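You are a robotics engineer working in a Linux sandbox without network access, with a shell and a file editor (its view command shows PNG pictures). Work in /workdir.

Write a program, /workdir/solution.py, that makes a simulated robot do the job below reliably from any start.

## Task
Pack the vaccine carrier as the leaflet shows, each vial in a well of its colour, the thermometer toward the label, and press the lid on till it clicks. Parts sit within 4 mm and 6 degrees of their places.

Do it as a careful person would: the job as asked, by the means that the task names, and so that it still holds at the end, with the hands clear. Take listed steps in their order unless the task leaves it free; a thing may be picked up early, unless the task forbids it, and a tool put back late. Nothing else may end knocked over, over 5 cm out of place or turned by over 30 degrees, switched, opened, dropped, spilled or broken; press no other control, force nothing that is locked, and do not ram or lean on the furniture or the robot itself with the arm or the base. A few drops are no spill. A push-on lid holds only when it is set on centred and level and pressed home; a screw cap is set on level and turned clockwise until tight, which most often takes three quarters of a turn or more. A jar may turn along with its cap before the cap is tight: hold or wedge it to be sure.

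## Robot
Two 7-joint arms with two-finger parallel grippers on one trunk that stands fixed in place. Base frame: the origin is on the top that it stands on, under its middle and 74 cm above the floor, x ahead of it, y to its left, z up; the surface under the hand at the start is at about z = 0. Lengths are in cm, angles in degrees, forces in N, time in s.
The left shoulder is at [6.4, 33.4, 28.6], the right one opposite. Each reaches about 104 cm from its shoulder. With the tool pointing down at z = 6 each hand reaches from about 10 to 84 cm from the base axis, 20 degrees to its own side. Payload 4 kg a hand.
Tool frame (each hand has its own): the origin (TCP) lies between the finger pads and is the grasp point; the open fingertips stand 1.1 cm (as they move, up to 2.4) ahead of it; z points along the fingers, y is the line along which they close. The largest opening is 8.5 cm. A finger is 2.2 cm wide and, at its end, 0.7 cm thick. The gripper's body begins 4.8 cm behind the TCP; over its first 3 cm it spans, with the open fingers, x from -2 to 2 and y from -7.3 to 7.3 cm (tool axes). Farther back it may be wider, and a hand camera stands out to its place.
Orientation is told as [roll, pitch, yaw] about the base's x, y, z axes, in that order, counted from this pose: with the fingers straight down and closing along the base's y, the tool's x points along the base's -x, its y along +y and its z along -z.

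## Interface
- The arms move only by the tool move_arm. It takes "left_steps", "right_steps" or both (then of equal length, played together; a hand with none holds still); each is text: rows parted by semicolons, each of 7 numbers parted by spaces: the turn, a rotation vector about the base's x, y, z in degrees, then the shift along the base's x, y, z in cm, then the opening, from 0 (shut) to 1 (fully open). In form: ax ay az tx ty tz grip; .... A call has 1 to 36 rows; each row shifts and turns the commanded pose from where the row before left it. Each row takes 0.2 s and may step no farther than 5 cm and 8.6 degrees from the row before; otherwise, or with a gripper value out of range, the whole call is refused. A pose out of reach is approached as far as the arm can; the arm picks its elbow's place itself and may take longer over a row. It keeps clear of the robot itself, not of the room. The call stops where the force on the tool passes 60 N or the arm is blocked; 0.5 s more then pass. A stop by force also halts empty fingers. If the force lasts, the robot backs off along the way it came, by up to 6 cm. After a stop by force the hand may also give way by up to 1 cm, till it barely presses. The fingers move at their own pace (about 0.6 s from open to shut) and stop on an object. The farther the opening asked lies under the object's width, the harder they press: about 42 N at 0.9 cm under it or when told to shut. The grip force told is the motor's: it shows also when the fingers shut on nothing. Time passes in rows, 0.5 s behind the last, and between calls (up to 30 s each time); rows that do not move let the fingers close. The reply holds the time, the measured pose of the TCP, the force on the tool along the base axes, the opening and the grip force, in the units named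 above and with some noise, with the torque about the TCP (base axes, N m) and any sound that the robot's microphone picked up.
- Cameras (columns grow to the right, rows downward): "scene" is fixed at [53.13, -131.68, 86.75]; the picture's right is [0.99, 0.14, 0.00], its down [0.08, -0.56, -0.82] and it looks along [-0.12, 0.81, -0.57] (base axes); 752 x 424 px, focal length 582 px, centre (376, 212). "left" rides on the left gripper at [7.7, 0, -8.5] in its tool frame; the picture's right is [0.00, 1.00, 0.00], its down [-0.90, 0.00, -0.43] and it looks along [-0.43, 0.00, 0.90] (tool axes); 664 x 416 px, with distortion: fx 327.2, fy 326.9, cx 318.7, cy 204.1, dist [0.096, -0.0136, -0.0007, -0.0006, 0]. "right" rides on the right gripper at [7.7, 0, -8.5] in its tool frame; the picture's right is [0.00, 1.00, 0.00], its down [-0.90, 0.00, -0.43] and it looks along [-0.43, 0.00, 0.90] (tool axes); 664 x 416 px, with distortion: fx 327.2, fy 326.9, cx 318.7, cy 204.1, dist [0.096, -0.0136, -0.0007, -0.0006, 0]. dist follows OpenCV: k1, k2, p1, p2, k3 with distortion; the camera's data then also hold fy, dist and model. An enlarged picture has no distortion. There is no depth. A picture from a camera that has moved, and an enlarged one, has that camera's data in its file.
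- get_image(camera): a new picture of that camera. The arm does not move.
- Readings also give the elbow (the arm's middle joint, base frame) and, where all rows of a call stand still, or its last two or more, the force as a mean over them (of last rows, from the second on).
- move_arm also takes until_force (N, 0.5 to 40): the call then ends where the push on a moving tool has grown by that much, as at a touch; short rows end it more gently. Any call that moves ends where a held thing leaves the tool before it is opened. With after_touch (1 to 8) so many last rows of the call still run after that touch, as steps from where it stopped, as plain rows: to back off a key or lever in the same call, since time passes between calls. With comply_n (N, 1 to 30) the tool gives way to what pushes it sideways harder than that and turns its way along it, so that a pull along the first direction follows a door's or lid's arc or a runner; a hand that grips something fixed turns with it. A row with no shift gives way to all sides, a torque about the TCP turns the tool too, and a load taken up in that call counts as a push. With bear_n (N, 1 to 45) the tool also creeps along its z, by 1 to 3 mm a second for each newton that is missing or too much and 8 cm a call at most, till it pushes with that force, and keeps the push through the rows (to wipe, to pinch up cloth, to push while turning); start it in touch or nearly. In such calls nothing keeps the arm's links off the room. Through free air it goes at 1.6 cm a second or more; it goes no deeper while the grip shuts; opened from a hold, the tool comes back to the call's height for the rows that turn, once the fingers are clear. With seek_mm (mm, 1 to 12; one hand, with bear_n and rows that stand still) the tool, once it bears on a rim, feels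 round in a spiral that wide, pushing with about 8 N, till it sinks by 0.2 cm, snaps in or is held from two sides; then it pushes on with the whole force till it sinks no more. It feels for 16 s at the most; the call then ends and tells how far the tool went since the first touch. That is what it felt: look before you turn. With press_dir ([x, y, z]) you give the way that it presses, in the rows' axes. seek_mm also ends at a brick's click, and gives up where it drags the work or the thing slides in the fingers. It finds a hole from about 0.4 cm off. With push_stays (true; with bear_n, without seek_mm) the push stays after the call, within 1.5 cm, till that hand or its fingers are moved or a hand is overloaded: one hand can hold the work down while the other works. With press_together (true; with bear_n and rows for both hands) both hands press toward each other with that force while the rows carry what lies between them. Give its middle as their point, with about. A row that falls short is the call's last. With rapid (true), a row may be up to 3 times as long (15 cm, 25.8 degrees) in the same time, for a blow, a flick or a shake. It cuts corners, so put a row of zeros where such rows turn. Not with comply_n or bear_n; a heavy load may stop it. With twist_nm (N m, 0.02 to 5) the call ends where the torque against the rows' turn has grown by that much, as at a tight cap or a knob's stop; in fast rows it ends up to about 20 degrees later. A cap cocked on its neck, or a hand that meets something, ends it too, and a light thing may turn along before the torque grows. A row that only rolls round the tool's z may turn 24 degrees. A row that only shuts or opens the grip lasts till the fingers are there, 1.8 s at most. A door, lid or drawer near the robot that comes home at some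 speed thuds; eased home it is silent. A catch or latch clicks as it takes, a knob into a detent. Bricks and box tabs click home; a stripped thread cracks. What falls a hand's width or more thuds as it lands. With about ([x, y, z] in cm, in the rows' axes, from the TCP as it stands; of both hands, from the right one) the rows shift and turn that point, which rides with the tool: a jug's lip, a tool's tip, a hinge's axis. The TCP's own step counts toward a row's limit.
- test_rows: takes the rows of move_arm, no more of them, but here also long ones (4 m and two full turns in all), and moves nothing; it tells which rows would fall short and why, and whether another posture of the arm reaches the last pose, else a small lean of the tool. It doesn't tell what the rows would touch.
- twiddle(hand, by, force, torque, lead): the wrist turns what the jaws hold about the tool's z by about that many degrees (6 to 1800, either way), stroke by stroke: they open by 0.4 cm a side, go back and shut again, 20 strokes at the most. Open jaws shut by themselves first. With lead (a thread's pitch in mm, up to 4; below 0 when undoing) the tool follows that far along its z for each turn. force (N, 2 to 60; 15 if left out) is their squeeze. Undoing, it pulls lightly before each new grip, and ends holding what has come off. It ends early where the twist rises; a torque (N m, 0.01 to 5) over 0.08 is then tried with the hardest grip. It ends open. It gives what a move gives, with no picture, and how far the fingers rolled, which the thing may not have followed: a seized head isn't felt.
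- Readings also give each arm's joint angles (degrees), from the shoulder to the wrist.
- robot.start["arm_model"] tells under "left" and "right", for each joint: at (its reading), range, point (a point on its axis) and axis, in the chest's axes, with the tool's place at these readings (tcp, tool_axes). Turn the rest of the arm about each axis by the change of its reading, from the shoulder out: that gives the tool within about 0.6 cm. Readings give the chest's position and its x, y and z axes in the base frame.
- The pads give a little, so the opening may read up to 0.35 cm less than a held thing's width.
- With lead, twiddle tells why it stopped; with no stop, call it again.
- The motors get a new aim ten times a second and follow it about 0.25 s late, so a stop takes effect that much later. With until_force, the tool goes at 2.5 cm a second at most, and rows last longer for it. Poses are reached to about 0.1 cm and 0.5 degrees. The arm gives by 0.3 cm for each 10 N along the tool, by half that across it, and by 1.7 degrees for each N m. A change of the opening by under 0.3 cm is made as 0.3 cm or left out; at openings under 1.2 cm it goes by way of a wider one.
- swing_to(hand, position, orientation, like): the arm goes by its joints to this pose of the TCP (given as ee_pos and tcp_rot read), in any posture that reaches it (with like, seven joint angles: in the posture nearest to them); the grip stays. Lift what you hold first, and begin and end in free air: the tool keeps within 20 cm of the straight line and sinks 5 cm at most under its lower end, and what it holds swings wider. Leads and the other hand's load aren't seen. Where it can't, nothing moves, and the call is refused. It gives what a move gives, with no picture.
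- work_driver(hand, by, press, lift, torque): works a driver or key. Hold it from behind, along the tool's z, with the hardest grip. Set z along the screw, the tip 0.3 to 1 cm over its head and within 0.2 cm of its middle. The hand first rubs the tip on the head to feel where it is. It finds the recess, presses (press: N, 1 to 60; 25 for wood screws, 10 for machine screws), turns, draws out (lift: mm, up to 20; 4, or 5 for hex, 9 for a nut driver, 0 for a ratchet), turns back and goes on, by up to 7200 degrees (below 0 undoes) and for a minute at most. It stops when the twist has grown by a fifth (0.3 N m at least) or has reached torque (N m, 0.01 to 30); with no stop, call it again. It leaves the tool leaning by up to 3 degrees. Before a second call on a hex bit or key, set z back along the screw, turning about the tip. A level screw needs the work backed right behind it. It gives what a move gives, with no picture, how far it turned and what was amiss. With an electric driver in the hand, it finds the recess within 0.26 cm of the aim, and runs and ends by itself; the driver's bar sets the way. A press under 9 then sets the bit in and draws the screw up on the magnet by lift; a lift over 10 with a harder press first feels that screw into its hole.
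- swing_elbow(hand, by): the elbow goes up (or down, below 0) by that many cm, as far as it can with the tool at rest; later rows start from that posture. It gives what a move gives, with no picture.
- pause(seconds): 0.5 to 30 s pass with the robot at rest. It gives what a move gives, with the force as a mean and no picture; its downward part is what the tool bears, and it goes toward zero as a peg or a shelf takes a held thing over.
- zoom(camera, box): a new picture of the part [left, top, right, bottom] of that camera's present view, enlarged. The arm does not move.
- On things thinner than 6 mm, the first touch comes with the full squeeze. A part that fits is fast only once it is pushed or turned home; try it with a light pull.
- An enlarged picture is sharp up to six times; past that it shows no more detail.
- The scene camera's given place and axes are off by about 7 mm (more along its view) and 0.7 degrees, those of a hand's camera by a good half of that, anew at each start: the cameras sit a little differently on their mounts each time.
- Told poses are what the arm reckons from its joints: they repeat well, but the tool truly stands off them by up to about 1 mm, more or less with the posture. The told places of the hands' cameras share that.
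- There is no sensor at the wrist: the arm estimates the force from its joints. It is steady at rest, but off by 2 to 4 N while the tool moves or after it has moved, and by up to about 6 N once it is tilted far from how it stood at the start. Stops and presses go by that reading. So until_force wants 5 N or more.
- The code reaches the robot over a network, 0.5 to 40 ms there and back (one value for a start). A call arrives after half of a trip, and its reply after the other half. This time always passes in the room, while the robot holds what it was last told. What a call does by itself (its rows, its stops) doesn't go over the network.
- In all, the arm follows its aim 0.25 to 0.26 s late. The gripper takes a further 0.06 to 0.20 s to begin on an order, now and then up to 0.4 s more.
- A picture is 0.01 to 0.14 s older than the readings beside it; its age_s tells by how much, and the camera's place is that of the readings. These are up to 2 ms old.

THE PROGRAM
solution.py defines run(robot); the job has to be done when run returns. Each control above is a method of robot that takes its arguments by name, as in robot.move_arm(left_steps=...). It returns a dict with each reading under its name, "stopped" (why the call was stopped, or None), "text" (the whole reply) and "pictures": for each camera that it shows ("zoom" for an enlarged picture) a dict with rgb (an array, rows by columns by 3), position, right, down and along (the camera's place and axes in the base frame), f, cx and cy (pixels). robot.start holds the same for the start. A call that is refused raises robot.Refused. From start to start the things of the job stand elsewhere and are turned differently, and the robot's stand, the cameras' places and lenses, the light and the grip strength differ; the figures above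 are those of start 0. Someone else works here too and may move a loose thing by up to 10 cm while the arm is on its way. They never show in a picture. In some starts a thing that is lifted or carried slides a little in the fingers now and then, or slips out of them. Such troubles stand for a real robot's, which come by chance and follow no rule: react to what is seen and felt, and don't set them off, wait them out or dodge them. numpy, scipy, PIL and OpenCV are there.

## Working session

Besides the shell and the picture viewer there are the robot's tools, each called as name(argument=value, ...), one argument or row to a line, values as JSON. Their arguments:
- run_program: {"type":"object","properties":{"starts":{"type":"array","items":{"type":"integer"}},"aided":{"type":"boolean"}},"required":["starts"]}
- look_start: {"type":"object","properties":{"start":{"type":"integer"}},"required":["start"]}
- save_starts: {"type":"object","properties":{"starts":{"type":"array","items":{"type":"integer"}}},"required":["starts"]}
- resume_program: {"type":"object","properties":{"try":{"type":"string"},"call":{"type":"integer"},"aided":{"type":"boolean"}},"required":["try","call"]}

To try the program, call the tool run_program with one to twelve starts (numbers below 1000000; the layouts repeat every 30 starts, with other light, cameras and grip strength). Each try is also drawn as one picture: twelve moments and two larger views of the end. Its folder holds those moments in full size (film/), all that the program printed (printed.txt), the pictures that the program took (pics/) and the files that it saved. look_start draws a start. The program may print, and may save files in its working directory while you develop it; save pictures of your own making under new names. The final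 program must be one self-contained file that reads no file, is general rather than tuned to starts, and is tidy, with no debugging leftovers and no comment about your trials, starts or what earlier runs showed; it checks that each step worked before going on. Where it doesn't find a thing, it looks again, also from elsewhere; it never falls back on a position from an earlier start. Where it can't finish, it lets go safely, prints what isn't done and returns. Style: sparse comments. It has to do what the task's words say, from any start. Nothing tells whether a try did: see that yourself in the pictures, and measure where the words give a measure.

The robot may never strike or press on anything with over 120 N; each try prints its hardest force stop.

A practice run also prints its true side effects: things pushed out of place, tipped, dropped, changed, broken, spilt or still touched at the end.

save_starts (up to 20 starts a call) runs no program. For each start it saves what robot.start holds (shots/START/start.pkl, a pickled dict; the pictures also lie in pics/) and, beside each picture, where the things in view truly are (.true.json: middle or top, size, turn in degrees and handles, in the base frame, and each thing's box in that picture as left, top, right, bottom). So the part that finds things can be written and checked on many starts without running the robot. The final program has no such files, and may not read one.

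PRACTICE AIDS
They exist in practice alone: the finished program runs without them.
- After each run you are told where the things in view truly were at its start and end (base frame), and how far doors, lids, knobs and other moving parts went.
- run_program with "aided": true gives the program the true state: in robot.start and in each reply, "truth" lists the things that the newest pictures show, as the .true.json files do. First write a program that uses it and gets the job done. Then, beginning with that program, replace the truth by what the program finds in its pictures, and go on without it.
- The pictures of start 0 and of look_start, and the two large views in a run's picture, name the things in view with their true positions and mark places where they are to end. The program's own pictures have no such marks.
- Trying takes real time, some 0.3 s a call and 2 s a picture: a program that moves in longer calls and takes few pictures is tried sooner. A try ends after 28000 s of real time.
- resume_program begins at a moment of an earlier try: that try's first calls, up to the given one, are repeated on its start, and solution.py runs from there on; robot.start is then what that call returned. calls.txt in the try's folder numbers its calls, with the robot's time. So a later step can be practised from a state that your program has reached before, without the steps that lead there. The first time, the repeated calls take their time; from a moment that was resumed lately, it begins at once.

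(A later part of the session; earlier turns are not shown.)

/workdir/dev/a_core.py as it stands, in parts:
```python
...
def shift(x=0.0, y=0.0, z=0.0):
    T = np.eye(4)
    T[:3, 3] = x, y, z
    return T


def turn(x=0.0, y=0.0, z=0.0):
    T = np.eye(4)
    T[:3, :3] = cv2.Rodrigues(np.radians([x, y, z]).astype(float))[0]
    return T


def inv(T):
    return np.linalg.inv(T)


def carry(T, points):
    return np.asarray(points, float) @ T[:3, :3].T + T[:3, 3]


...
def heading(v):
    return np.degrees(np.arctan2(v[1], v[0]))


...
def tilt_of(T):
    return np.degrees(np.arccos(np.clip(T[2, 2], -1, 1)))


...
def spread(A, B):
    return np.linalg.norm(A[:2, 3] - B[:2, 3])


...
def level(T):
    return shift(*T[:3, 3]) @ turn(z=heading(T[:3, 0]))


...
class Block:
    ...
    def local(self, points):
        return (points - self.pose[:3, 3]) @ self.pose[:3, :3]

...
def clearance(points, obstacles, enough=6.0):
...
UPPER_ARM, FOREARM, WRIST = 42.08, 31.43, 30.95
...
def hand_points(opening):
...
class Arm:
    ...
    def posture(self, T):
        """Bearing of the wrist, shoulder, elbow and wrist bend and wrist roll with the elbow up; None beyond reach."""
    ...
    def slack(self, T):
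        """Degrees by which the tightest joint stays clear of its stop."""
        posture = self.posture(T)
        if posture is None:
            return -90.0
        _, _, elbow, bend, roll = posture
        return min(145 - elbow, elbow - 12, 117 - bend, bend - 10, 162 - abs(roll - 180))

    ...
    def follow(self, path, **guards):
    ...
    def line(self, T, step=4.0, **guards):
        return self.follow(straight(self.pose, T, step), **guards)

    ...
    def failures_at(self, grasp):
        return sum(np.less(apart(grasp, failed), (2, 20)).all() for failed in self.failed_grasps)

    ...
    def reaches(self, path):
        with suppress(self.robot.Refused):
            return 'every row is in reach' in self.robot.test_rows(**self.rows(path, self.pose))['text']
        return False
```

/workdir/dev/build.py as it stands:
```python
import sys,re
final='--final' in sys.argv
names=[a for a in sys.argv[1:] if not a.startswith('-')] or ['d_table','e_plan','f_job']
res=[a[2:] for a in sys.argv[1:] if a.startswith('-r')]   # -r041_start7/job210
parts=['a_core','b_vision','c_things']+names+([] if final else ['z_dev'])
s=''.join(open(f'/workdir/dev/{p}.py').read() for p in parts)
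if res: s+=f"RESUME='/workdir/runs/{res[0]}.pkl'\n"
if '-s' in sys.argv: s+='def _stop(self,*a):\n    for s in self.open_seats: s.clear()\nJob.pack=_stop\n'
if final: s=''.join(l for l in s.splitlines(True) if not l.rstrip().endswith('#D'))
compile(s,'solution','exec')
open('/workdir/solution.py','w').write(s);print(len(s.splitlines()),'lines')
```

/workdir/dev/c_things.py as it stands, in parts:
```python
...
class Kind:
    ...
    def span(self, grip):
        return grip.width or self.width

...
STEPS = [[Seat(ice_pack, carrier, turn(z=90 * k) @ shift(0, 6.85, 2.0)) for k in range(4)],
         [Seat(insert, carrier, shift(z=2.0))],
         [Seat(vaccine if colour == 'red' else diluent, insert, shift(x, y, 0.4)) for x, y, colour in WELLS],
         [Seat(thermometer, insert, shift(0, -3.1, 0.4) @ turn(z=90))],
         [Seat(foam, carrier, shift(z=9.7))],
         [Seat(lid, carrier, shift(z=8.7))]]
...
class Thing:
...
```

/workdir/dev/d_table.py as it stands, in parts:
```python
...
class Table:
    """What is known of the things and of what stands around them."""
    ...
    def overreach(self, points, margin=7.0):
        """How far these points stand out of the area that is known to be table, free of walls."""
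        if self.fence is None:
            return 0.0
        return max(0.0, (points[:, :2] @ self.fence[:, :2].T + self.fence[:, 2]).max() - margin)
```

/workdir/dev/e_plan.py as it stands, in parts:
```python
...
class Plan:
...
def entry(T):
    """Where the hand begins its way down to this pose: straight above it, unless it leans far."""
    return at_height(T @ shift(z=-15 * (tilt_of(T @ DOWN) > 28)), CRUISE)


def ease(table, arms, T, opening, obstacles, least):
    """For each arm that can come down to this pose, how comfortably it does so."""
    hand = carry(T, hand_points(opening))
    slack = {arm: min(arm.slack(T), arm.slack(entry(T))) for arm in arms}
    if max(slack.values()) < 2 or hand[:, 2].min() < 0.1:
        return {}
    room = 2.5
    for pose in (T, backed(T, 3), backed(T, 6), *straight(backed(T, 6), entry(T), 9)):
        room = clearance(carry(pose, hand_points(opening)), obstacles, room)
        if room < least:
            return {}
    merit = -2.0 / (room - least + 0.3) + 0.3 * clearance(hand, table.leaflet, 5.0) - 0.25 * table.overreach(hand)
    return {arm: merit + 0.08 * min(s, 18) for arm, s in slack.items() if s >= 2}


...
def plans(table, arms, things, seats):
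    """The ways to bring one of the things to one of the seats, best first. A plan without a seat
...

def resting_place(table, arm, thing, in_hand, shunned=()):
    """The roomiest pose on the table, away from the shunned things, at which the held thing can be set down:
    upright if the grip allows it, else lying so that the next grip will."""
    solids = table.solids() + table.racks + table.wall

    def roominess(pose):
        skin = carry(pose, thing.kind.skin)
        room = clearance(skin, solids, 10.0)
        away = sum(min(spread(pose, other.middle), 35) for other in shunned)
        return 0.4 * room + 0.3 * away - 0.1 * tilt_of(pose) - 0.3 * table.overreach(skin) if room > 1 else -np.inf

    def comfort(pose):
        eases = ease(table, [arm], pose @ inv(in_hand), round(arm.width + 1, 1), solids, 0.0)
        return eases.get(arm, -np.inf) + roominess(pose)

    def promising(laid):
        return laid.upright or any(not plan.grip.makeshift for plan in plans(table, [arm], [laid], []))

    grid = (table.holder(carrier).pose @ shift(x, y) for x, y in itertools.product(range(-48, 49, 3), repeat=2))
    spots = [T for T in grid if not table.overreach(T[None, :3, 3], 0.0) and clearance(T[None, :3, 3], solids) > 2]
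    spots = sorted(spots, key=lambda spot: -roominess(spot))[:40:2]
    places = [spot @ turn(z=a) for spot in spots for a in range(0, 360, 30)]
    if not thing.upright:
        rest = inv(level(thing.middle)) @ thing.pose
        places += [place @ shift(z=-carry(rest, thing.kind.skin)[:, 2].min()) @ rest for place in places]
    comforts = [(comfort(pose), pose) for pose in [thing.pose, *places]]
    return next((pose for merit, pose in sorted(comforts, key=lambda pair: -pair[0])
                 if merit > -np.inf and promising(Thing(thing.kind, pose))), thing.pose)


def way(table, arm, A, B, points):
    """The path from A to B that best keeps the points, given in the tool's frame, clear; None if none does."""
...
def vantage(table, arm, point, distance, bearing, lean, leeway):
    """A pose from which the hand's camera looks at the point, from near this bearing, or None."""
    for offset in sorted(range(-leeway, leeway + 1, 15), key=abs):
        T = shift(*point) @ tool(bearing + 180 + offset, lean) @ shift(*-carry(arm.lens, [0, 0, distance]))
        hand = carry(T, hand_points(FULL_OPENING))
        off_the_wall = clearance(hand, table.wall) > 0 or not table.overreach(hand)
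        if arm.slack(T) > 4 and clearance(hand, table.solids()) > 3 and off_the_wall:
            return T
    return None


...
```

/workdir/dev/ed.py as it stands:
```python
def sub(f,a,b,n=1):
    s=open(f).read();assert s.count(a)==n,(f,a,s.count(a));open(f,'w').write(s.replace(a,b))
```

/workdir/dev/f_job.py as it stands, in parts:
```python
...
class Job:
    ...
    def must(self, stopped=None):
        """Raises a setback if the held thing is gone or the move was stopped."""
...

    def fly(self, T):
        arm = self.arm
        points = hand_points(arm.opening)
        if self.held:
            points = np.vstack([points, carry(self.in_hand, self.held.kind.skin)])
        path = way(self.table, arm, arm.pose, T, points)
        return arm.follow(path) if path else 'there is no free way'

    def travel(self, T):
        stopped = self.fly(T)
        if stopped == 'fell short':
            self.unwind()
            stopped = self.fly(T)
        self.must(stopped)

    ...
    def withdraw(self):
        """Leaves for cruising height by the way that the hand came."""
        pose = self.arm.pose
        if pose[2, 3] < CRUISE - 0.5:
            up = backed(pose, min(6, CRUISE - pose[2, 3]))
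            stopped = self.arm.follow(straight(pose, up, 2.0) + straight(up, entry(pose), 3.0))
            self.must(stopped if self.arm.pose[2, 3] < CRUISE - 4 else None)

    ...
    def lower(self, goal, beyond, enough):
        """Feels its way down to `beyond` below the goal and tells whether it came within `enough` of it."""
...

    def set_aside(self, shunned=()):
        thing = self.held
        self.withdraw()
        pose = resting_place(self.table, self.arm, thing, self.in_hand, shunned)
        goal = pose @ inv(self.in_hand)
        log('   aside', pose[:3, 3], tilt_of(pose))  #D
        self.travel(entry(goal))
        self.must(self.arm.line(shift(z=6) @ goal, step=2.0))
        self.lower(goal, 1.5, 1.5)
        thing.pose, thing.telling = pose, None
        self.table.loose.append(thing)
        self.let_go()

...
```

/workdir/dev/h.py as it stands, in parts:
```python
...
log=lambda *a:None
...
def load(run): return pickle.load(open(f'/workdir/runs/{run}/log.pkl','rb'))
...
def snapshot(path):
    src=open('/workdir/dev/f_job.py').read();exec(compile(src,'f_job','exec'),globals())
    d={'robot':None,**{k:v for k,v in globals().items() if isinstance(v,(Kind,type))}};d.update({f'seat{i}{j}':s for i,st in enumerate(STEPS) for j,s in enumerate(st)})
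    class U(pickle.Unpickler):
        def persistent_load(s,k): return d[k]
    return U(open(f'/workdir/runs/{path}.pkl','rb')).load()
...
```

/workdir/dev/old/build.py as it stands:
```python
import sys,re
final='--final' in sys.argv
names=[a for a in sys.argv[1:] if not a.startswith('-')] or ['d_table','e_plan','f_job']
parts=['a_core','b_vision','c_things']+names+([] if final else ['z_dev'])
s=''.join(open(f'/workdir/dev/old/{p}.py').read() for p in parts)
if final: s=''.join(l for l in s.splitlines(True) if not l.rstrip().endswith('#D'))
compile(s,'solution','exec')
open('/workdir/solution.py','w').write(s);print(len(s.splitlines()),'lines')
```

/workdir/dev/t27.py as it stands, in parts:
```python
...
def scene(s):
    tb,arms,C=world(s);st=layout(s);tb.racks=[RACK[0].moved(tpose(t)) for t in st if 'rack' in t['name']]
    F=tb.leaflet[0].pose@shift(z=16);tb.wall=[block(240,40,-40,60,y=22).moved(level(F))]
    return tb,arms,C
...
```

```bash
cd /workdir/dev; mkdir -p bak4; cp a_core.py b_vision.py c_things.py d_table.py e_plan.py f_job.py bak4/; python3 - <<'E'
from ed import sub
sub('e_plan.py','''def resting_place(table, arm, thing, in_hand, shunned=()):
    """The roomiest pose on the table, away from the shunned things, at which the held thing can be set down:
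    upright if the grip allows it, else lying so that the next grip will."""
    solids = table.solids() + table.racks + table.wall

    def roominess(pose):
        skin = carry(pose, thing.kind.skin)
        room = clearance(skin, solids, 10.0)
        away = sum(min(spread(pose, other.middle), 35) for other in shunned)
        return 0.4 * room + 0.3 * away - 0.1 * tilt_of(pose) - 0.3 * table.overreach(skin) if room > 1 else -np.inf

    def comfort(pose):
        eases = ease(table, [arm], pose @ inv(in_hand), round(arm.width + 1, 1), solids, 0.0)
        return eases.get(arm, -np.inf) + roominess(pose)
''','''def resting_places(table, arm, thing, in_hand, shunned=()):
    """Poses on the table, away from the shunned things and the roomiest first, at which the held thing can be
    set down: upright if the grip allows it, else lying so that the next grip will."""
    solids = table.solids() + table.racks + table.wall

    def toward_mast(point):
        return 0.1 * max(0, arm.sign * heading(point - arm.shoulder) - 65)

    def roominess(pose):
        skin = carry(pose, thing.kind.skin)
        room = clearance(skin, solids, 10.0)
        away = sum(min(spread(pose, other.middle), 35) for other in shunned)
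        cost = 0.1 * tilt_of(pose) + 0.3 * table.overreach(skin) + toward_mast(pose[:3, 3])
        return 0.4 * room + 0.3 * away - cost if room > 1 else -np.inf

    def comfort(pose):
        T = pose @ inv(in_hand)
        merit = ease(table, [arm], T, round(arm.width + 1, 1), solids, 0.0).get(arm, -np.inf)
        return merit + roominess(pose) - toward_mast(carry(entry(T), [0, 0, -WRIST])) - 6 * arm.failures_at(T)
''')
sub('e_plan.py','''    return next((pose for merit, pose in sorted(comforts, key=lambda pair: -pair[0])
                 if merit > -np.inf and promising(Thing(thing.kind, pose))), thing.pose)
''','''    return (pose for merit, pose in sorted(comforts, key=lambda pair: -pair[0])
            if merit > -np.inf and promising(Thing(thing.kind, pose)))
''')
sub('f_job.py','''    def fly(self, T):
        arm = self.arm
        points = hand_points(arm.opening)
        if self.held:
            points = np.vstack([points, carry(self.in_hand, self.held.kind.skin)])
        path = way(self.table, arm, arm.pose, T, points)
        return arm.follow(path) if path else 'there is no free way'
''','''    def way_to(self, T):
        points = hand_points(self.arm.opening)
        if self.held:
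            points = np.vstack([points, carry(self.in_hand, self.held.kind.skin)])
        return way(self.table, self.arm, self.arm.pose, T, points)

    def fly(self, T):
        path = self.way_to(T)
        return self.arm.follow(path) if path else 'there is no free way'
''')
sub('f_job.py','''    def set_aside(self, shunned=()):
        thing = self.held
        self.withdraw()
        pose = resting_place(self.table, self.arm, thing, self.in_hand, shunned)
        goal = pose @ inv(self.in_hand)
        log('   aside', pose[:3, 3], tilt_of(pose))  #D
        self.travel(entry(goal))
        self.must(self.arm.line(shift(z=6) @ goal, step=2.0))
        self.lower(goal, 1.5, 1.5)
''','''    def within_reach(self, T):
        path = self.way_to(entry(T))
        return path and self.arm.reaches([*path[::-4][::-1], T])

    def set_aside(self, shunned=()):
        """Sets the held thing down in a free place, or else back where it was."""
        arm, thing = self.arm, self.held
        self.withdraw()
        places = itertools.islice(resting_places(self.table, arm, thing, self.in_hand, shunned), 40)
        pose = next((pose for pose in places if self.within_reach(pose @ inv(self.in_hand))), thing.pose)
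        goal = pose @ inv(self.in_hand)
        log('   aside', pose[:3, 3], tilt_of(pose), pose is thing.pose)  #D
        arm.failed_grasps.append(goal)
        self.travel(entry(goal))
        self.must(arm.line(shift(z=6) @ goal, step=2.0))
        arm.failed_grasps.pop()
        self.lower(goal, 1.5, 1.5)
''')
E
cat >> h.py <<'E'
def resting_place(tb,arm,th,in_hand,shunned=()): return next(resting_places(tb,arm,th,in_hand,shunned),th.pose)
E
(timeout 560 python3 t50.py 0 1 2 3 4 5 > /tmp/a.txt & timeout 560 python3 t50.py 6 7 8 9 10 11 > /tmp/b.txt; wait); cat /tmp/a.txt /tmp/b.txt
```

```text
0 8s v[9,4]NONE v[19,14]r60:UP d[19,-27]NONE d[18,2]r-90:r60:UP t[6,8]NONE
1 14s v[42,-4]r60:UP v[17,11]r90:r60:UP d[28,4]r110:r60:UP t[5,-3]r48:UP
2 11s v[27,16]NONE v[14,21]r-90:r60:r60:LOOP d[40,-6]l-70:l60:r60:LOOP d[17,3]r90:r60:r60:LOOP t[9,-1]r60:r60:SAME
3 15s v[19,3]r-90:r60:UP v[1,18]r-110:r60:UP d[28,23]NONE d[27,18]r48:UP t[21,11]r90:r60:UP
4 13s v[23,6]r-90:r60:UP v[26,10]NONE d[17,17]r-110:r60:r60:LOOP d[12,14]r90:r60:r60:LOOP t[12,10]r-90:r60:UP
5 16s v[6,4]r70:r60:UP v[24,-26]r60:UP d[28,13]r110:r60:UP d[39,4]r110:r60:UP t[10,10]r60:UP
6 17s v[36,32]l60:UP v[25,10]r-90:r60:UP d[14,12]r60:UP d[23,17]r90:r60:UP t[13,15]r-90:r60:UP
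7 12s v[27,16]r60:UP v[52,-3]r-90:r60:UP d[16,-24]NONE d[29,23]l60:UP t[18,6]r90:r60:UP
8 18s v[44,-3]r60:UP v[13,12]r90:r60:UP d[57,13]r-90:r60:UP d[44,-6]r-70:r60:UP t[18,9]l60:UP
9 13s v[46,-9]r70:r60:UP v[25,8]r-70:r60:UP d[12,28]l48:UP d[26,-33]NONE t[3,12]r60:UP
10 9s v[42,-16]NONE v[18,0]r90:r60:UP d[12,10]r60:UP d[57,1]NONE t[13,8]r90:r60:UP
11 13s v[50,-12]r-70:r60:UP d[11,3]r-110:r60:UP d[21,7]r70:r60:UP t[17,6]r90:r60:UP
```

```bash
cd /workdir/dev; cat > t52.py <<'E'
from t50 import *
import itertools
def solve_it(tb,arms,th):
    for k in range(3):
        W=plans(tb,arms,[th],[])
        if not W: print('none');return
        p=W[0];tb.loose.remove(th);p.arm.width=th.kind.span(p.grip);L=list(itertools.islice(resting_places(tb,p.arm,th,inv(p.grasp)),60));tb.loose.append(th)
        print(' ',th.kind.name,th.pose[:2,3].round(),p.arm.side,p.grip.lean,len(L),[(*P[:2,3].round().astype(int).tolist(),round(tilt_of(P)),round(p.arm.sign*p.arm.posture(entry(P@p.grasp))[0])) for P in L if tilt_of(P)<4 or P is L[0]][:8])
        th.pose=L[0] if L else th.pose
        if th.upright: return
for s in map(int,sys.argv[1:]):
    rng=np.random.default_rng(s);tb,arms,C=scene(s);print(s,C[:2,3],heading(C[:3,0]))
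    for idx in [i for i,t in enumerate(tb.loose) if t.kind in(vaccine,diluent,thermometer)]:
        tb,arms,C=scene(s);th=tb.loose[idx];k=th.kind
        tb.packed+=[Thing(x.kind,C@x.pose) for x in STEPS[0]+STEPS[1]];tb.loose=[t for t in tb.loose if t.kind not in(ice_pack,insert) and (k is not thermometer or t.kind.period>15)]
        for n in range(200):
            P=shift(*(th.pose[:2,3]+rng.normal(0,3.5,2)),k.mishaps[0][1])@turn(z=rng.uniform(0,360))@turn(x=90)@inv(k.middle)
            if clearance(carry(P,k.skin),tb.solids(th)+tb.racks,0)>-.05: break
        th.pose=P;solve_it(tb,arms,th)
E
timeout 500 python3 t52.py 2 4 10
```

```text
2 [ 31.5 -18. ] -45.0
none
  vaccine vial [14. 21.] right -90 20 [(34, -42, 90, -18)]
  vaccine vial [ 34. -42.] right 60 51 [(23, -42, 90, -2), (23, 7, 0, 114)]
  vaccine vial [ 23. -42.] right 60 51 [(23, -42, 90, -2), (23, 7, 0, 114)]
  diluent vial [40. -6.] left -70 4 [(45, -9, 90, 35)]
  diluent vial [45. -9.] left 60 15 [(16, 25, 90, 64)]
  diluent vial [16. 25.] right 60 43 [(23, -42, 90, -2)]
  diluent vial [17.  3.] right 90 29 [(20, -1, 90, 67)]
  diluent vial [20. -1.] right 60 45 [(23, -42, 90, -2)]
  diluent vial [ 23. -42.] right 60 45 [(23, -42, 90, -2)]
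  thermometer [ 9. -1.] right 60 60 [(22, -40, 90, -18), (17, 10, 0, 119), (17, 14, 0, 117), (15, 12, 0, 120), (17, 18, 0, 126), (15, 16, 0, 130), (12, 18, 0, 130)]
  thermometer [ 22. -40.] right 60 60 [(22, -40, 90, -18), (17, 10, 0, 119), (17, 14, 0, 117), (15, 12, 0, 120), (17, 18, 0, 126), (15, 16, 0, 130), (12, 18, 0, 130)]
  thermometer [ 22. -40.] right 60 60 [(22, -40, 90, -18), (17, 10, 0, 119), (17, 14, 0, 117), (15, 12, 0, 120), (17, 18, 0, 126), (15, 16, 0, 130), (12, 18, 0, 130)]
4 [ 31.5 -18. ] -45.0
  vaccine vial [23.  6.] right -90 24 [(18, 2, 90, 67)]
  vaccine vial [18.  2.] right 60 53 [(72, -41, 0, -47), (19, 24, 0, 121), (19, -5, 0, 149)]
none
  diluent vial [17. 17.] right -110 2 [(19, -3, 90, 57)]
  diluent vial [19. -3.] right 60 32 [(14, -4, 90, 47), (25, -3, 0, 139), (19, 24, 0, 121)]
  diluent vial [14. -4.] right 60 32 [(14, -4, 90, 47), (25, -3, 0, 139), (19, 24, 0, 121)]
  diluent vial [12. 14.] right 90 16 [(17, -6, 90, 71)]
  diluent vial [17. -6.] right 60 32 [(14, -4, 90, 47), (25, -3, 0, 139), (19, 24, 0, 121)]
  diluent vial [14. -4.] right 60 32 [(14, -4, 90, 47), (25, -3, 0, 139), (19, 24, 0, 121)]
  thermometer [12. 10.] right -90 60 [(23, 20, 90, 74)]
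  thermometer [23. 20.] right 60 60 [(19, 24, 0, 33), (72, -41, 0, 31), (15, 16, 0, 38), (72, -41, 0, -47), (21, 14, 0, 115), (19, 12, 0, 117), (21, 10, 0, 116), (19, 20, 0, 124)]
10 [ 27.9 -21.6] -45.0
none
  vaccine vial [18.  0.] right 90 60 [(38, -38, 90, -8)]
  vaccine vial [ 38. -38.] right 60 60 [(41, -34, 0, -81), (36, -39, 0, -89), (41, -9, 0, -4), (47, -45, 0, -60)]
  diluent vial [12. 10.] right 60 60 [(39, -36, 0, -85), (41, -34, 0, -81), (41, -9, 0, -4)]
none
  thermometer [13.  8.] right 90 60 [(37, -38, 90, -8)]
  thermometer [ 37. -38.] right 60 60 [(41, -9, 0, -5), (41, -34, 0, -81), (47, -45, 0, -60), (19, 21, 0, 122)]
```

```bash
cd /workdir/dev; python3 - <<'E'
from ed import sub
sub('e_plan.py','''    spots = sorted(spots, key=lambda spot: -roominess(spot))[:40:2]
    places = [spot @ turn(z=a) for spot in spots for a in range(0, 360, 30)]
    if not thing.upright:
        rest = inv(level(thing.middle)) @ thing.pose
        places += [place @ shift(z=-carry(rest, thing.kind.skin)[:, 2].min()) @ rest for place in places]
    comforts = [(comfort(pose), pose) for pose in [thing.pose, *places]]
    return (pose for merit, pose in sorted(comforts, key=lambda pair: -pair[0])
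            if merit > -np.inf and promising(Thing(thing.kind, pose)))
''','''    spots = sorted(spots, key=lambda spot: -roominess(spot))[:40 if thing.upright else 160:2]
    places = [spot @ turn(z=a) for spot in spots for a in range(0, 360, 30)]
    rest = inv(level(thing.middle)) @ thing.pose
    rest = shift(z=-carry(rest, thing.kind.skin)[:, 2].min()) @ rest
    for poses in [places + [thing.pose]] if thing.upright else [places, [place @ rest for place in places]]:
        for merit, pose in sorted(zip(map(comfort, poses), poses), key=lambda pair: -pair[0]):
            if merit > -np.inf and promising(Thing(thing.kind, pose)):
                yield pose
''')
sub('e_plan.py','''        cost = 0.1 * tilt_of(pose) + 0.3 * table.overreach(skin) + toward_mast(pose[:3, 3])
        return 0.4 * room + 0.3 * away - cost if room > 1 else -np.inf
''','''        return 0.4 * room + 0.3 * away - 0.3 * table.overreach(skin) - toward_mast(pose[:3, 3]) if room > 1 else -np.inf
''')
E
python3 - <<'E'
import re
s=open('/workdir/dev/h.py').read()
s=s[:s.index('def resting_place(')]+'''def resting_place(tb,arm,th,in_hand,shunned=()): return next((P for P in resting_places(tb,arm,th,in_hand,shunned) if arm.sign*arm.posture(entry(P@inv(in_hand)))[0]<100),th.pose)
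'''
open('/workdir/dev/h.py','w').write(s)
E
(timeout 560 python3 t50.py 0 1 2 3 4 5 > /tmp/a.txt & timeout 560 python3 t50.py 6 7 8 9 10 11 > /tmp/b.txt; wait); cat /tmp/a.txt /tmp/b.txt
```

```text
0 9s v[9,4]NONE v[19,14]r60:UP d[19,-27]NONE d[18,2]r-90:r60:UP t[6,8]NONE
1 17s v[42,-4]r60:UP v[17,11]r90:r60:UP d[28,4]r110:r60:UP t[5,-3]r48:UP
2 21s v[27,16]NONE v[14,21]r-90:r60:UP d[40,-6]l-70:l60:r60:UP d[17,3]r90:r60:UP t[9,-1]r60:UP
3 20s v[19,3]r-90:r60:UP v[1,18]r-110:r60:UP d[28,23]NONE d[27,18]r48:UP t[21,11]r90:r60:UP
4 23s v[23,6]r-90:r60:UP v[26,10]NONE d[17,17]r-110:r60:UP d[12,14]r90:r60:UP t[12,10]r-90:r60:UP
5 23s v[6,4]r70:r60:UP v[24,-26]r60:UP d[28,13]r110:r60:UP d[39,4]r110:r60:UP t[10,10]r60:UP
6 23s v[36,32]l60:UP v[25,10]r-90:r60:UP d[14,12]r60:UP d[23,17]r90:r60:UP t[13,15]r-90:r60:UP
7 16s v[27,16]r60:UP v[52,-3]r-90:r60:UP d[16,-24]NONE d[29,23]l60:UP t[18,6]r90:r60:UP
8 23s v[44,-3]r60:UP v[13,12]r90:r60:UP d[57,13]r-90:r60:UP d[44,-6]r-70:r60:UP t[18,9]l60:UP
9 17s v[46,-9]r70:r60:UP v[25,8]r-70:r60:UP d[12,28]l48:UP d[26,-33]NONE t[3,12]r60:UP
10 14s v[42,-16]NONE v[18,0]r90:r60:UP d[12,10]r60:UP d[57,1]NONE t[13,8]r90:r60:UP
11 23s v[50,-12]r-70:r60:UP d[11,3]r-110:r60:UP d[21,7]r70:r60:UP t[17,6]r90:r60:UP
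```

```bash
cd /workdir/dev; python3 build.py -r052_start10/job438; sed -n '436,440p' ../runs/052_start10/calls.txt | cut -c1-150
```

```text
1879 lines
436 802.7 s move_arm
437 804.7 s move_arm
438 804.7 s get_image
439 809.2 s move_arm
440 811.4 s swing_to
```

resume_program(
  try="052_start10",
  call=438,
)

```text
start 10: the program ran to its end; ended at 1856 s after 446 calls; force stops 1, the hardest at 67 N; side effects: none; picture: runs/053_start10/film.png
truly, at the start (base frame, cm): ice pack middle [46.9, -26.2, 5.2], turned 43.0 degrees; ice pack middle [51.0, -30.5, 5.2], turned 43.0 degrees; ice pack middle [55.2, -34.9, 5.2], turned 43.0 degrees; ice pack middle [65.8, -45.6, 4.8], turned -8.0 degrees; vial insert middle [10.4, -11.6, 3.6], turned 150.0 degrees; vaccine vial middle [42.8, -16.9, 2.5], turned 141.0 degrees; vaccine vial middle [16.5, -0.5, 2.5], turned 38.0 degrees; diluent vial middle [16.0, 14.3, 2.5], turned -124.0 degrees; diluent vial middle [56.4, -0.3, 2.5], turned 152.0 degrees; thermometer middle [13.8, 7.4, 3.4], turned 42.0 degrees; foam pad middle [39.9, -52.9, 1.7], turned 58.0 degrees; carrier lid middle [35.2, 8.5, 4.6], turned -51.0 degrees; ice pack rack middle [53.1, -32.7, 1.3], turned -47.0 degrees; vaccine carrier middle [27.9, -21.6, 4.9], turned -45.0 degrees; leaflet middle [70.4, -22.8, 13.3], turned -50.0 degrees
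truly, at the end (base frame, cm): ice pack middle [23.1, -26.3, 6.8], turned 135.0 degrees; ice pack middle [23.1, -16.8, 6.8], turned -135.0 degrees; ice pack middle [32.8, -26.4, 6.8], turned -134.0 degrees; ice pack middle [32.8, -16.6, 6.8], turned 135.0 degrees; vial insert middle [28.1, -21.6, 5.6], turned -45.0 degrees; vaccine vial middle [24.2, -21.6, 4.9], turned 65.0 degrees; vaccine vial middle [28.1, -17.7, 4.9], turned 67.0 degrees; diluent vial middle [57.4, -4.3, 1.3], turned -165.0 degrees; thermometer middle [13.7, 7.3, 3.4], turned 35.0 degrees; foam pad middle [39.9, -52.9, 1.7], turned 58.0 degrees; carrier lid middle [35.2, 8.5, 4.6], turned -51.0 degrees; leaflet middle [70.4, -22.8, 13.3], turned -50.0 degrees; vaccine carrier middle [28.0, -21.6, 4.9], turned -45.0 degrees; ice pack rack middle [53.2, -32.8, 1.3], turned -47.0 degrees
Setback: the diluent vial cannot be reached.
Setback: the diluent vial cannot be reached.
Setback: the diluent vial cannot be reached.
Setback: the diluent vial cannot be reached.
Setback: the diluent vial cannot be reached.
Setback: the diluent vial cannot be reached.
Setback: the diluent vial cannot be reached.
Setback: the diluent vial cannot be reached.
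Setback: the diluent vial cannot be reached.
Setback: the diluent vial cannot be reached.
Setback: the right arm was stopped: stopped in row 11 (right hand): the force on the tool passed its limit at 67 N (the readings are from after the stop); the commanded pose is now the measured one.
Setback: the diluent vial cannot be reached.
Setback: the diluent vial cannot be reached.
Setback: the diluent vial cannot be reached.
Giving up. Not packed: diluent vial, thermometer, foam pad, lid
```

```bash
cd /workdir/runs/053_start10; grep -v -E '^\s+#|found|carrier|sight|in hand|wells|gripped' log.txt | cut -c1-200 | head -40; grep -n -B14 -A3 "67 N" log.txt | cut -c1-200
```

```text
stock [('lid', 35.1, 8.5, 4.8, 0), ('foam', 40.0, -52.9, 2.0, 0), ('ther', 13.6, 7.4, 3.5, 0), ('vacc', 20.1, -0.2, 1.4, 89), ('dilu', 57.5, -4.2, 1.6, 81)] 1 1
-- snapshot 470
== plan vaccine vial [17.56, -0.21, 1.35] right -13.32 0 lean 90 0.0 tilt 89.77 STAGE
   grip 2.35 38.6
   aside [43.22, -40.95, 1.17] 89.77 False
   lower 6 0.18 [0.05, 0.0] [0.2, 1.1, -0.5] w 2.35
-- snapshot 490
SETBACK the diluent vial cannot be reached
   way 1 1.55 [1.5]
   way 1 1.55 [1.3]
stock [('lid', 35.1, 8.6, 4.9, 0), ('foam', 40.0, -52.9, 1.8, 0), ('ther', 13.6, 7.4, 3.4, 0), ('vacc', 44.8, -43.0, 1.3, 89), ('dilu', 57.6, -4.3, 1.1, 82)] 1 1
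-- snapshot 524
   way 1 4.2 [4.2]
== plan vaccine vial [42.97, -41.22, 1.26] right -2.89 0 lean 60 0.35 tilt 89.64 STAGE
   way 1 4.2 [4.2]
   grip 2.35 39.1
   way 1 7.89 [7.9]
   aside [38.61, -36.35, 0.0] 0.0 False
   way 1 7.89 [7.9]
   lower 6 -0.01 [0.03, -0.03] [3.0, -0.3, -1.2] w 2.35
-- snapshot 544
   way 1 8.65 [8.3]
== plan vaccine vial [38.61, -36.35, 0.0] right 2.85 0 lean 10 0.0 tilt 0.0 
   grip 2.12 39.0
   lower 6 1.19 [-0.03, 0.01] [2.9, -1.8, -1.9] w 2.12
   audit vaccine vial [1.0] TRUE 
-- snapshot 573
SETBACK the diluent vial cannot be reached
stock [('lid', 35.1, 8.6, 4.8, 0), ('foam', 40.0, -52.9, 2.0, 0), ('ther', 13.6, 7.4, 3.4, 0), ('dilu', 57.6, -4.3, 1.1, 81)] 1 1
-- snapshot 599
SETBACK the diluent vial cannot be reached
stock [('lid', 35.1, 8.6, 4.9, 0), ('foam', 40.0, -53.0, 1.8, 0), ('ther', 13.6, 7.4, 3.4, 0), ('dilu', 57.5, -4.2, 1.3, 82)] 1 1
-- snapshot 622
SETBACK the diluent vial cannot be reached
   passed over diluent vial [57.59, -4.3, 1.11] 81.71 0.5 1
   passed over diluent vial [56.43, -2.24, 2.18] 86.69 0.38 1
   passed over diluent vial [56.44, -2.24, 2.18] 86.52 0.36 1
stock [('lid', 35.0, 8.7, 4.8, 0), ('foam', 40.0, -52.8, 2.0, 0), ('ther', 13.6, 7.5, 3.3, 0), ('dilu', 57.6, -4.2, 1.0, 83)] 1 1
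-- snapshot 645
SETBACK the diluent vial cannot be reached
313-   found foam pad [39.92, -52.84, 1.89] 0.0 0.92 4
314-   found thermometer [13.59, 7.44, 3.51] 0.0 0.69 3
315-   found diluent vial [57.56, -4.33, 1.19] 80.63 0.58 2
316-  #140 views_from cpu 272.51 call 786 [57.0, 49.0, 76.0]
317-  #141 views_from cpu 272.61 call 789 [43.0, 28.0, 12.0]
318-   found lid [35.01, 8.68, 4.93] 0.0 0.79 7
319-   found foam pad [39.92, -52.84, 1.89] 0.0 0.92 4
320-   found thermometer [13.59, 7.44, 3.51] 0.0 0.69 3
321-   found diluent vial [57.5, -4.29, 1.26] 80.7 0.59 3
322-stock [('lid', 35.0, 8.7, 4.9, 0), ('foam', 39.9, -52.8, 1.9, 0), ('ther', 13.6, 7.4, 3.5, 0), ('dilu', 57.5, -4.3, 1.3, 80)] 1 1
323--- snapshot 789
324-   way 1 3.51 [3.5]
325-== plan diluent vial [56.85, -1.91, 0.86] right -26.73 0 lean -110 -0.3 tilt 80.7 STAGE
326-   way 1 3.51 [3.5]
327:SETBACK the right arm was stopped: stopped in row 11 (right hand): the force on the tool passed its limit at 67 N (the readings are from after the stop); the commanded pose is now the measured one
328-  #142 work cpu 284.45 call 792 [64.0, 49.0, 35.0]
329-  #143 views_from cpu 284.54 call 796 [13.0, -4.0, -19.0]
330-  #144 views_from cpu 284.6 call 798 [-5.0, -4.0, 1.0]
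```

View /workdir/runs/053_start10/film.png

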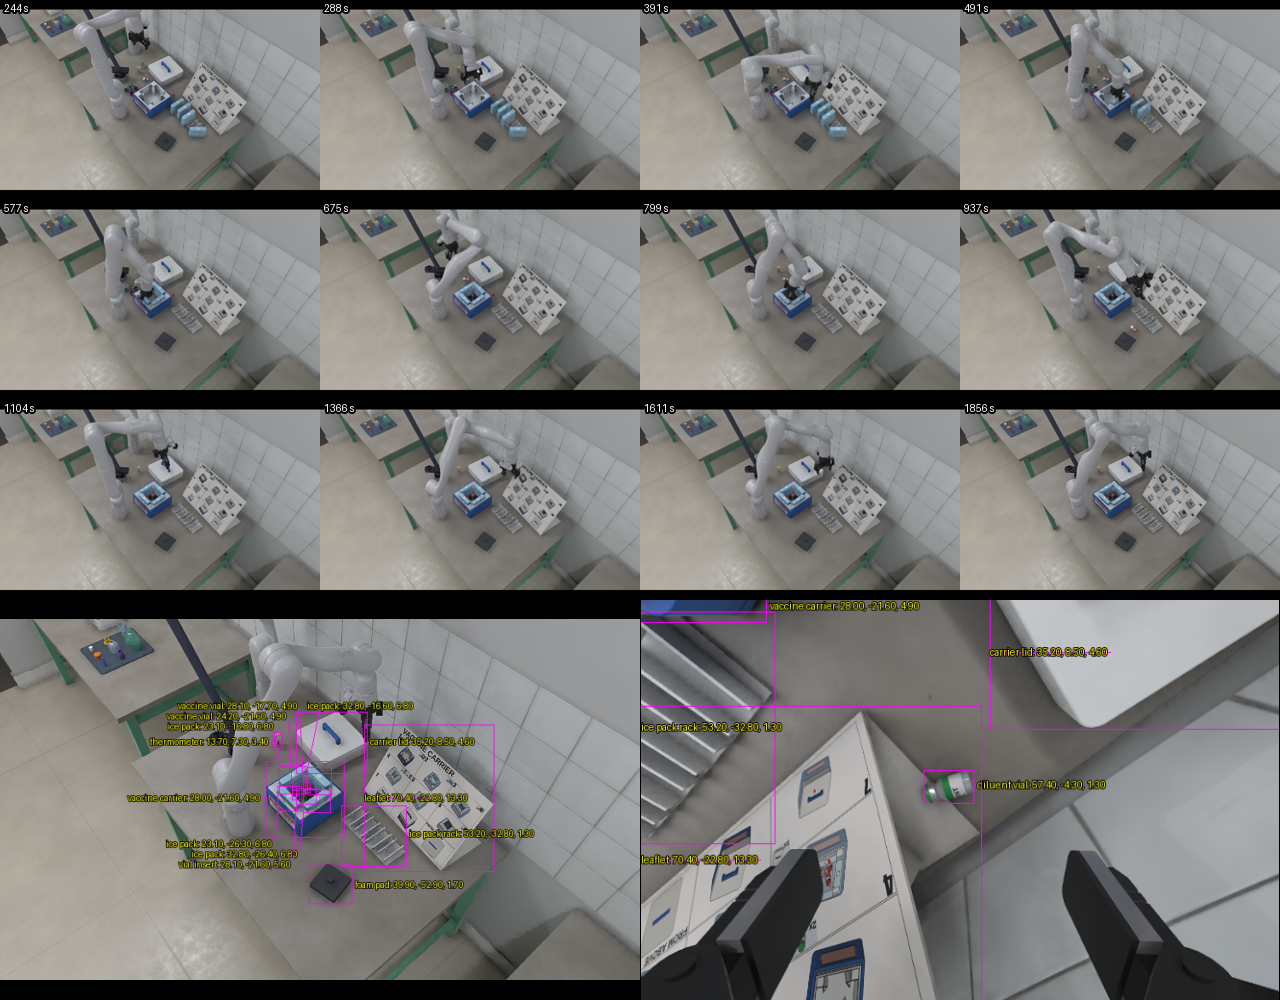

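```bash
cd /workdir/dev; cat > t53.py <<'E'
from h import *
job=snapshot('053_start10/job789');tb=job.table;L=load('053_start10')
e=L[142];T=e['pose'];print(T.round(2))
H=carry(T,hand_points(3.9))
print('leaflet',clearance(H,tb.leaflet,30),'wall',clearance(H,tb.wall,30),'over',tb.overreach(H))
th=[t for t in tb.loose if t.kind is diluent][0]
for p in plans(tb,job.arms,[th],[])[:5]:
    P=th.pose@p.grasp
    for X in(P,entry(P)):
        H=carry(X,hand_points(p.opening));print(p.arm.side,p.grip.lean,X[:3,3].round(1),'leaflet',clearance(H,tb.leaflet,30),'wall',clearance(H,tb.wall,30),'over',tb.overreach(H))
cv2.imwrite('/tmp/v.png',cv2.imdecode(e['png'],1)[...,::-1])
E
python3 t53.py
```

```text
[[-0.4   0.87  0.3  54.74]
 [ 0.8   0.49 -0.35  3.12]
 [-0.45  0.09 -0.89 25.  ]
 [ 0.    0.    0.    1.  ]]
leaflet 5.83586358946928 wall -2.872096106124875 over 5.811804712662127
right -110 [57.2 -3.2  2.9] leaflet 0.9779088175429813 wall -5.352322805104409 over 7.184887326497307
right -110 [55.   3.8 24. ] leaflet 5.824594272254108 wall -8.129352809171714 over 11.697307377086577
left -110 [57.2 -3.2  2.9] leaflet 0.9779088175429813 wall -5.352322805104409 over 7.184887326497307
left -110 [55.   3.8 24. ] leaflet 5.824594272254108 wall -8.129352809171714 over 11.697307377086577
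```

View /tmp/v.png

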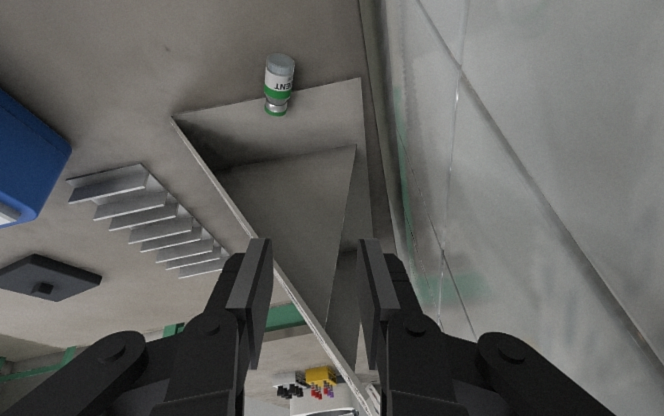

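```bash
cd /workdir/dev; python3 - <<'E'
from ed import sub
sub('d_table.py','''        return max(0.0, (points[:, :2] @ self.fence[:, :2].T + self.fence[:, 2]).max() - margin)
''','''        return max(0.0, (points[:, :2] @ self.fence[:, :2].T + self.fence[:, 2]).max() - margin)

    def near_wall(self, points):
        return self.overreach(points) > 0 and clearance(points, self.wall) <= 0
''')
sub('e_plan.py','''        off_the_wall = clearance(hand, table.wall) > 0 or not table.overreach(hand)
        if arm.slack(T) > 4 and clearance(hand, table.solids()) > 3 and off_the_wall:
''','''        if arm.slack(T) > 4 and clearance(hand, table.solids()) > 3 and not table.near_wall(hand):
''')
sub('e_plan.py','''        room = clearance(carry(pose, hand_points(opening)), obstacles, room)
        if room < least:
''','''        points = carry(pose, hand_points(opening))
        room = clearance(points, obstacles, room)
        if room < least or table.near_wall(points):
''')
E
cat > t54.py <<'E'
from h import *
import glob,sys
real=Table.near_wall
for d in sorted(glob.glob('/workdir/runs/'+sys.argv[1]+'_*')):
    out=[]
    for f in sorted(glob.glob(d+'/job*.pkl'),key=lambda f:int(f.split('job')[-1][:-4])):
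        job=snapshot(f[len('/workdir/runs/'):-4]);tb=job.table
        for a in job.arms: a.__dict__.setdefault('failed_grasps',[])
        seats=next(s for s in job.open_seats if s);things=[t for t in tb.loose if t.kind in {s.kind for s in seats}]
        Table.near_wall=lambda s,p:False;A=plans(tb,job.arms,things,seats)
        if not A: continue
        p=A[0];P=p.thing.pose@p.grasp
        if any(real(tb,carry(X,hand_points(p.opening))) for X in(P,entry(P))):
            Table.near_wall=real;B=plans(tb,job.arms,things,seats)
            out.append(f"{p.thing.kind.name[:4]}{P[:2,3].round()} {p.arm.side[0]}{p.grip.lean} m{p.merit:.1f} w{clearance(carry(entry(P),hand_points(p.opening)),tb.wall):.1f} -> "+(f"{B[0].thing.kind.name[:4]} {B[0].arm.side[0]}{B[0].grip.lean} m{B[0].merit:.1f} same thing {any(b.thing is p.thing and b.seat for b in B)}" if B else 'NONE'))
    print(d.split('/')[-1],' | '.join(out),flush=True)
E
(timeout 570 python3 t54.py 050 > /tmp/a.txt & timeout 570 python3 t54.py 051 > /tmp/b.txt; wait); cat /tmp/a.txt /tmp/b.txt
```

```text
050_start61 
050_start63 
050_start66 
050_start68 
050_start70 dilu[56.  0.] r-19 m-1.2 w-2.1 -> dilu l-19 m-1.3 same thing True
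050_start73 
050_start75 
050_start77 
050_start79 
050_start83 
050_start85 
050_start88 
051_start101 
051_start102 lid[37. 14.] r0.0 m5.8 w-0.2 -> lid l0.0 m3.3 same thing True
051_start104 
051_start106 
051_start108 
051_start110 
051_start90 
051_start92 
051_start94 
051_start95 
051_start97 
051_start99 
```

```bash
cd /workdir/dev; python3 - <<'E'
from ed import sub
sub('d_table.py','''    def near_wall(self, points):
        return self.overreach(points) > 0 and clearance(points, self.wall) <= 0
''','''    def near_wall(self, points, daring=0.0):
        return self.overreach(points) > 0 and clearance(points, self.wall) <= -daring
''')
sub('e_plan.py','''        if room < least or table.near_wall(points):
''','''        if room < least or table.near_wall(points, 2.5):
''')
s=open('t54.py').read().replace('lambda s,p:False','lambda s,p,d=0:False').replace('hand_points(p.opening))) for X','hand_points(p.opening)),2.5) for X');open('t54.py','w').write(s)
E
python3 t53.py; python3 t54.py '04[0-9]' | grep -e '->' | cut -c1-300; python3 - <<'E'
import os;os.chdir('/workdir/dev')
exec(open('t27.py').read().split("if __name__")[0])
# where is the true wall relative to the estimated block?
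E
cat lay2.py | head -20
```

```text
[[-0.4   0.87  0.3  54.74]
 [ 0.8   0.49 -0.35  3.12]
 [-0.45  0.09 -0.89 25.  ]
 [ 0.    0.    0.    1.  ]]
leaflet 5.83586358946928 wall -2.872096106124875 over 5.811804712662127
046_start42 lid[44. 13.] r0.0 m5.5 w-4.2 -> lid l0.0 m3.3 same thing True
from h import *
import json,glob
def layout(s):
    st=[]
    for f in glob.glob(f'/workdir/shots/{s}/pics/*.true.json'):
        for t in json.load(open(f))['things']:
            if not any(u['name']==t['name'] and u['centre']==t['centre'] for u in st): st.append(t)
    return st
if __name__=='__main__':
    import collections;Y=collections.defaultdict(list)
    for s in range(30):
        st=layout(s);c=[t for t in st if t['name']=='vaccine carrier']
        if not c: continue
        C=tpose(c[0])
        for t in st:
            p=carry(inv(C),t['centre']);Y[t['name']].append([*p[:2],carry(inv(C)@tpose(t),block(*t['size'][:2],0,1).hull())[:,1].max()])
    for k,v in Y.items(): print(k,len(v),np.min(v,0).round(0)[:2],np.max(v,0).round(1))
```

```bash
cd /workdir/dev; cat > t55.py <<'E'
from h import *
import glob
for d in sorted(glob.glob('/workdir/runs/05[013]_*')+glob.glob('/workdir/runs/046_*')):
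    f=sorted(glob.glob(d+'/job*.pkl'),key=lambda f:int(f.split('job')[-1][:-4]))[0]
    tb=snapshot(f[len('/workdir/runs/'):-4]).table;C=tb.packed[0].pose
    if not tb.wall: print(d,'no wall');continue
    W=tb.wall[0];pts=carry(C,[[x,44,20] for x in(-30,-10,10,30,60)])
    print(d.split('/')[-1],(W.local(pts)[:,0]-20).round(1), 'leaflet x',carry(inv(C),tb.leaflet[0].pose[:3,3]).round())
E
python3 t55.py; cat m_room2.py | head -20
```

```text
046_start30 [  2.1  -0.7  -3.6  -6.5 -10.9] leaflet x [31. 28. 13.]
046_start32 [-3.2 -4.6 -5.9 -7.2 -9.2] leaflet x [31. 27. 13.]
046_start34 [-4.1 -5.2 -6.4 -7.6 -9.3] leaflet x [33. 27. 14.]
046_start35 [ 0.2 -2.  -4.2 -6.4 -9.7] leaflet x [30. 29. 13.]
046_start36 [-2.8 -4.1 -5.5 -6.9 -9. ] leaflet x [28. 28. 13.]
046_start39 [-0.6 -2.7 -4.7 -6.7 -9.8] leaflet x [33. 28. 13.]
046_start41 [  1.5  -1.2  -3.9  -6.5 -10.5] leaflet x [38. 28. 14.]
046_start42 [-6.7 -7.3 -7.8 -8.4 -9.3] leaflet x [38. 27. 13.]
046_start48 [ 0.6 -1.7 -4.  -6.4 -9.8] leaflet x [32. 28. 13.]
046_start50 [-0.3 -2.3 -4.3 -6.3 -9.3] leaflet x [32. 29. 13.]
046_start52 [ 0.5 -1.8 -4.2 -6.5 -9.9] leaflet x [32. 28. 13.]
046_start53 [ 0.  -2.1 -4.3 -6.4 -9.7] leaflet x [32. 29. 14.]
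050_start61 [-3.6 -4.7 -5.8 -6.9 -8.6] leaflet x [36. 28. 13.]
050_start63 [ -2.6  -4.5  -6.4  -8.3 -11.1] leaflet x [29. 27. 13.]
050_start66 [-3.4 -4.8 -6.2 -7.5 -9.6] leaflet x [29. 28. 13.]
050_start68 [  1.3  -1.3  -3.8  -6.3 -10.1] leaflet x [33. 28. 14.]
050_start70 [-1.4 -3.1 -4.7 -6.4 -8.9] leaflet x [32. 28. 13.]
050_start73 [-0.4 -2.4 -4.5 -6.5 -9.6] leaflet x [32. 28. 14.]
050_start75 [  2.7  -0.7  -4.1  -7.5 -12.6] leaflet x [30. 27. 14.]
050_start77 [  0.8  -1.7  -4.2  -6.7 -10.4] leaflet x [29. 29. 13.]
050_start79 [ 0.8 -1.4 -3.5 -5.7 -8.9] leaflet x [33. 29. 13.]
050_start83 [ 0.1 -2.  -4.1 -6.2 -9.4] leaflet x [32. 29. 13.]
050_start85 [-1.4 -3.1 -4.7 -6.4 -8.9] leaflet x [30. 28. 13.]
050_start88 [  0.9  -1.7  -4.3  -6.9 -10.8] leaflet x [32. 28. 13.]
051_start101 [  2.6  -0.3  -3.2  -6.2 -10.6] leaflet x [38. 28. 13.]
051_start102 [-6.  -6.8 -7.6 -8.4 -9.5] leaflet x [38. 27. 13.]
051_start104 [  0.6  -2.   -4.5  -7.  -10.8] leaflet x [31. 28. 13.]
051_start106 [-0.  -2.2 -4.4 -6.5 -9.8] leaflet x [31. 28. 13.]
051_start108 [-0.1 -2.1 -4.2 -6.3 -9.4] leaflet x [32. 29. 14.]
051_start110 [ 0.4 -1.9 -4.2 -6.4 -9.8] leaflet x [32. 28. 13.]
051_start90 [  1.7  -1.   -3.7  -6.4 -10.4] leaflet x [31. 28. 14.]
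051_start92 [-3.2 -4.6 -6.  -7.5 -9.6] leaflet x [32. 27. 13.]
051_start94 [-4.2 -5.3 -6.4 -7.6 -9.3] leaflet x [33. 27. 14.]
051_start95 [-0.1 -2.2 -4.3 -6.4 -9.5] leaflet x [32. 29. 14.]
051_start97 [ 0.2 -2.  -4.1 -6.2 -9.4] leaflet x [32. 29. 13.]
051_start99 [ -0.3  -2.5  -4.7  -6.9 -10.1] leaflet x [33. 28. 13.]
053_start10 [-0.7 -2.6 -4.6 -6.5 -9.5] leaflet x [32. 28. 13.]
from meas import *
import pickle,json
np.set_printoptions(suppress=True,precision=1,linewidth=150)
def sc(s):
    d=pickle.load(open(f'../shots/{s}/start.pkl','rb'));return V(d['pictures']['scene'])
for name,o in dict(ring=[(20,(372,72)),(23,(381,133)),(27,(738,153)),(21,(120,123))],head=[(23,(381,52)),(21,(120,72))],foot=[(20,(355,350)),(23,(371,320)),(27,(432,315)),(21,(250,250)),(18,(172,200)),(9,(237,112))]).items():
    obs=[(sc(s),uv) for s,uv in o];X=tri(obs);print(name,X,[v.proj(X)[0]-uv for v,uv in obs])
L=load('006_start3');vs=[V(e['pic']) for e in L];cal=np.load('cal3.npy')
for v in vs: v.cal=cal
ims=[vs[22].ortho((44.02,13.45),-53,z,12,22) for z in(6.6,9.2)]+[vs[21].ortho((23.72,-33.15),45,z,6,44) for z in(1.6,)]
ims+=[vs[23].ortho((44.02,13.45),-53,z,12,22) for z in(6.6,9.2)]+[vs[21].ortho((23.72,-33.15),45,z,6,44) for z in(3.4,)]
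mont(ims,3,'m1.png')
```

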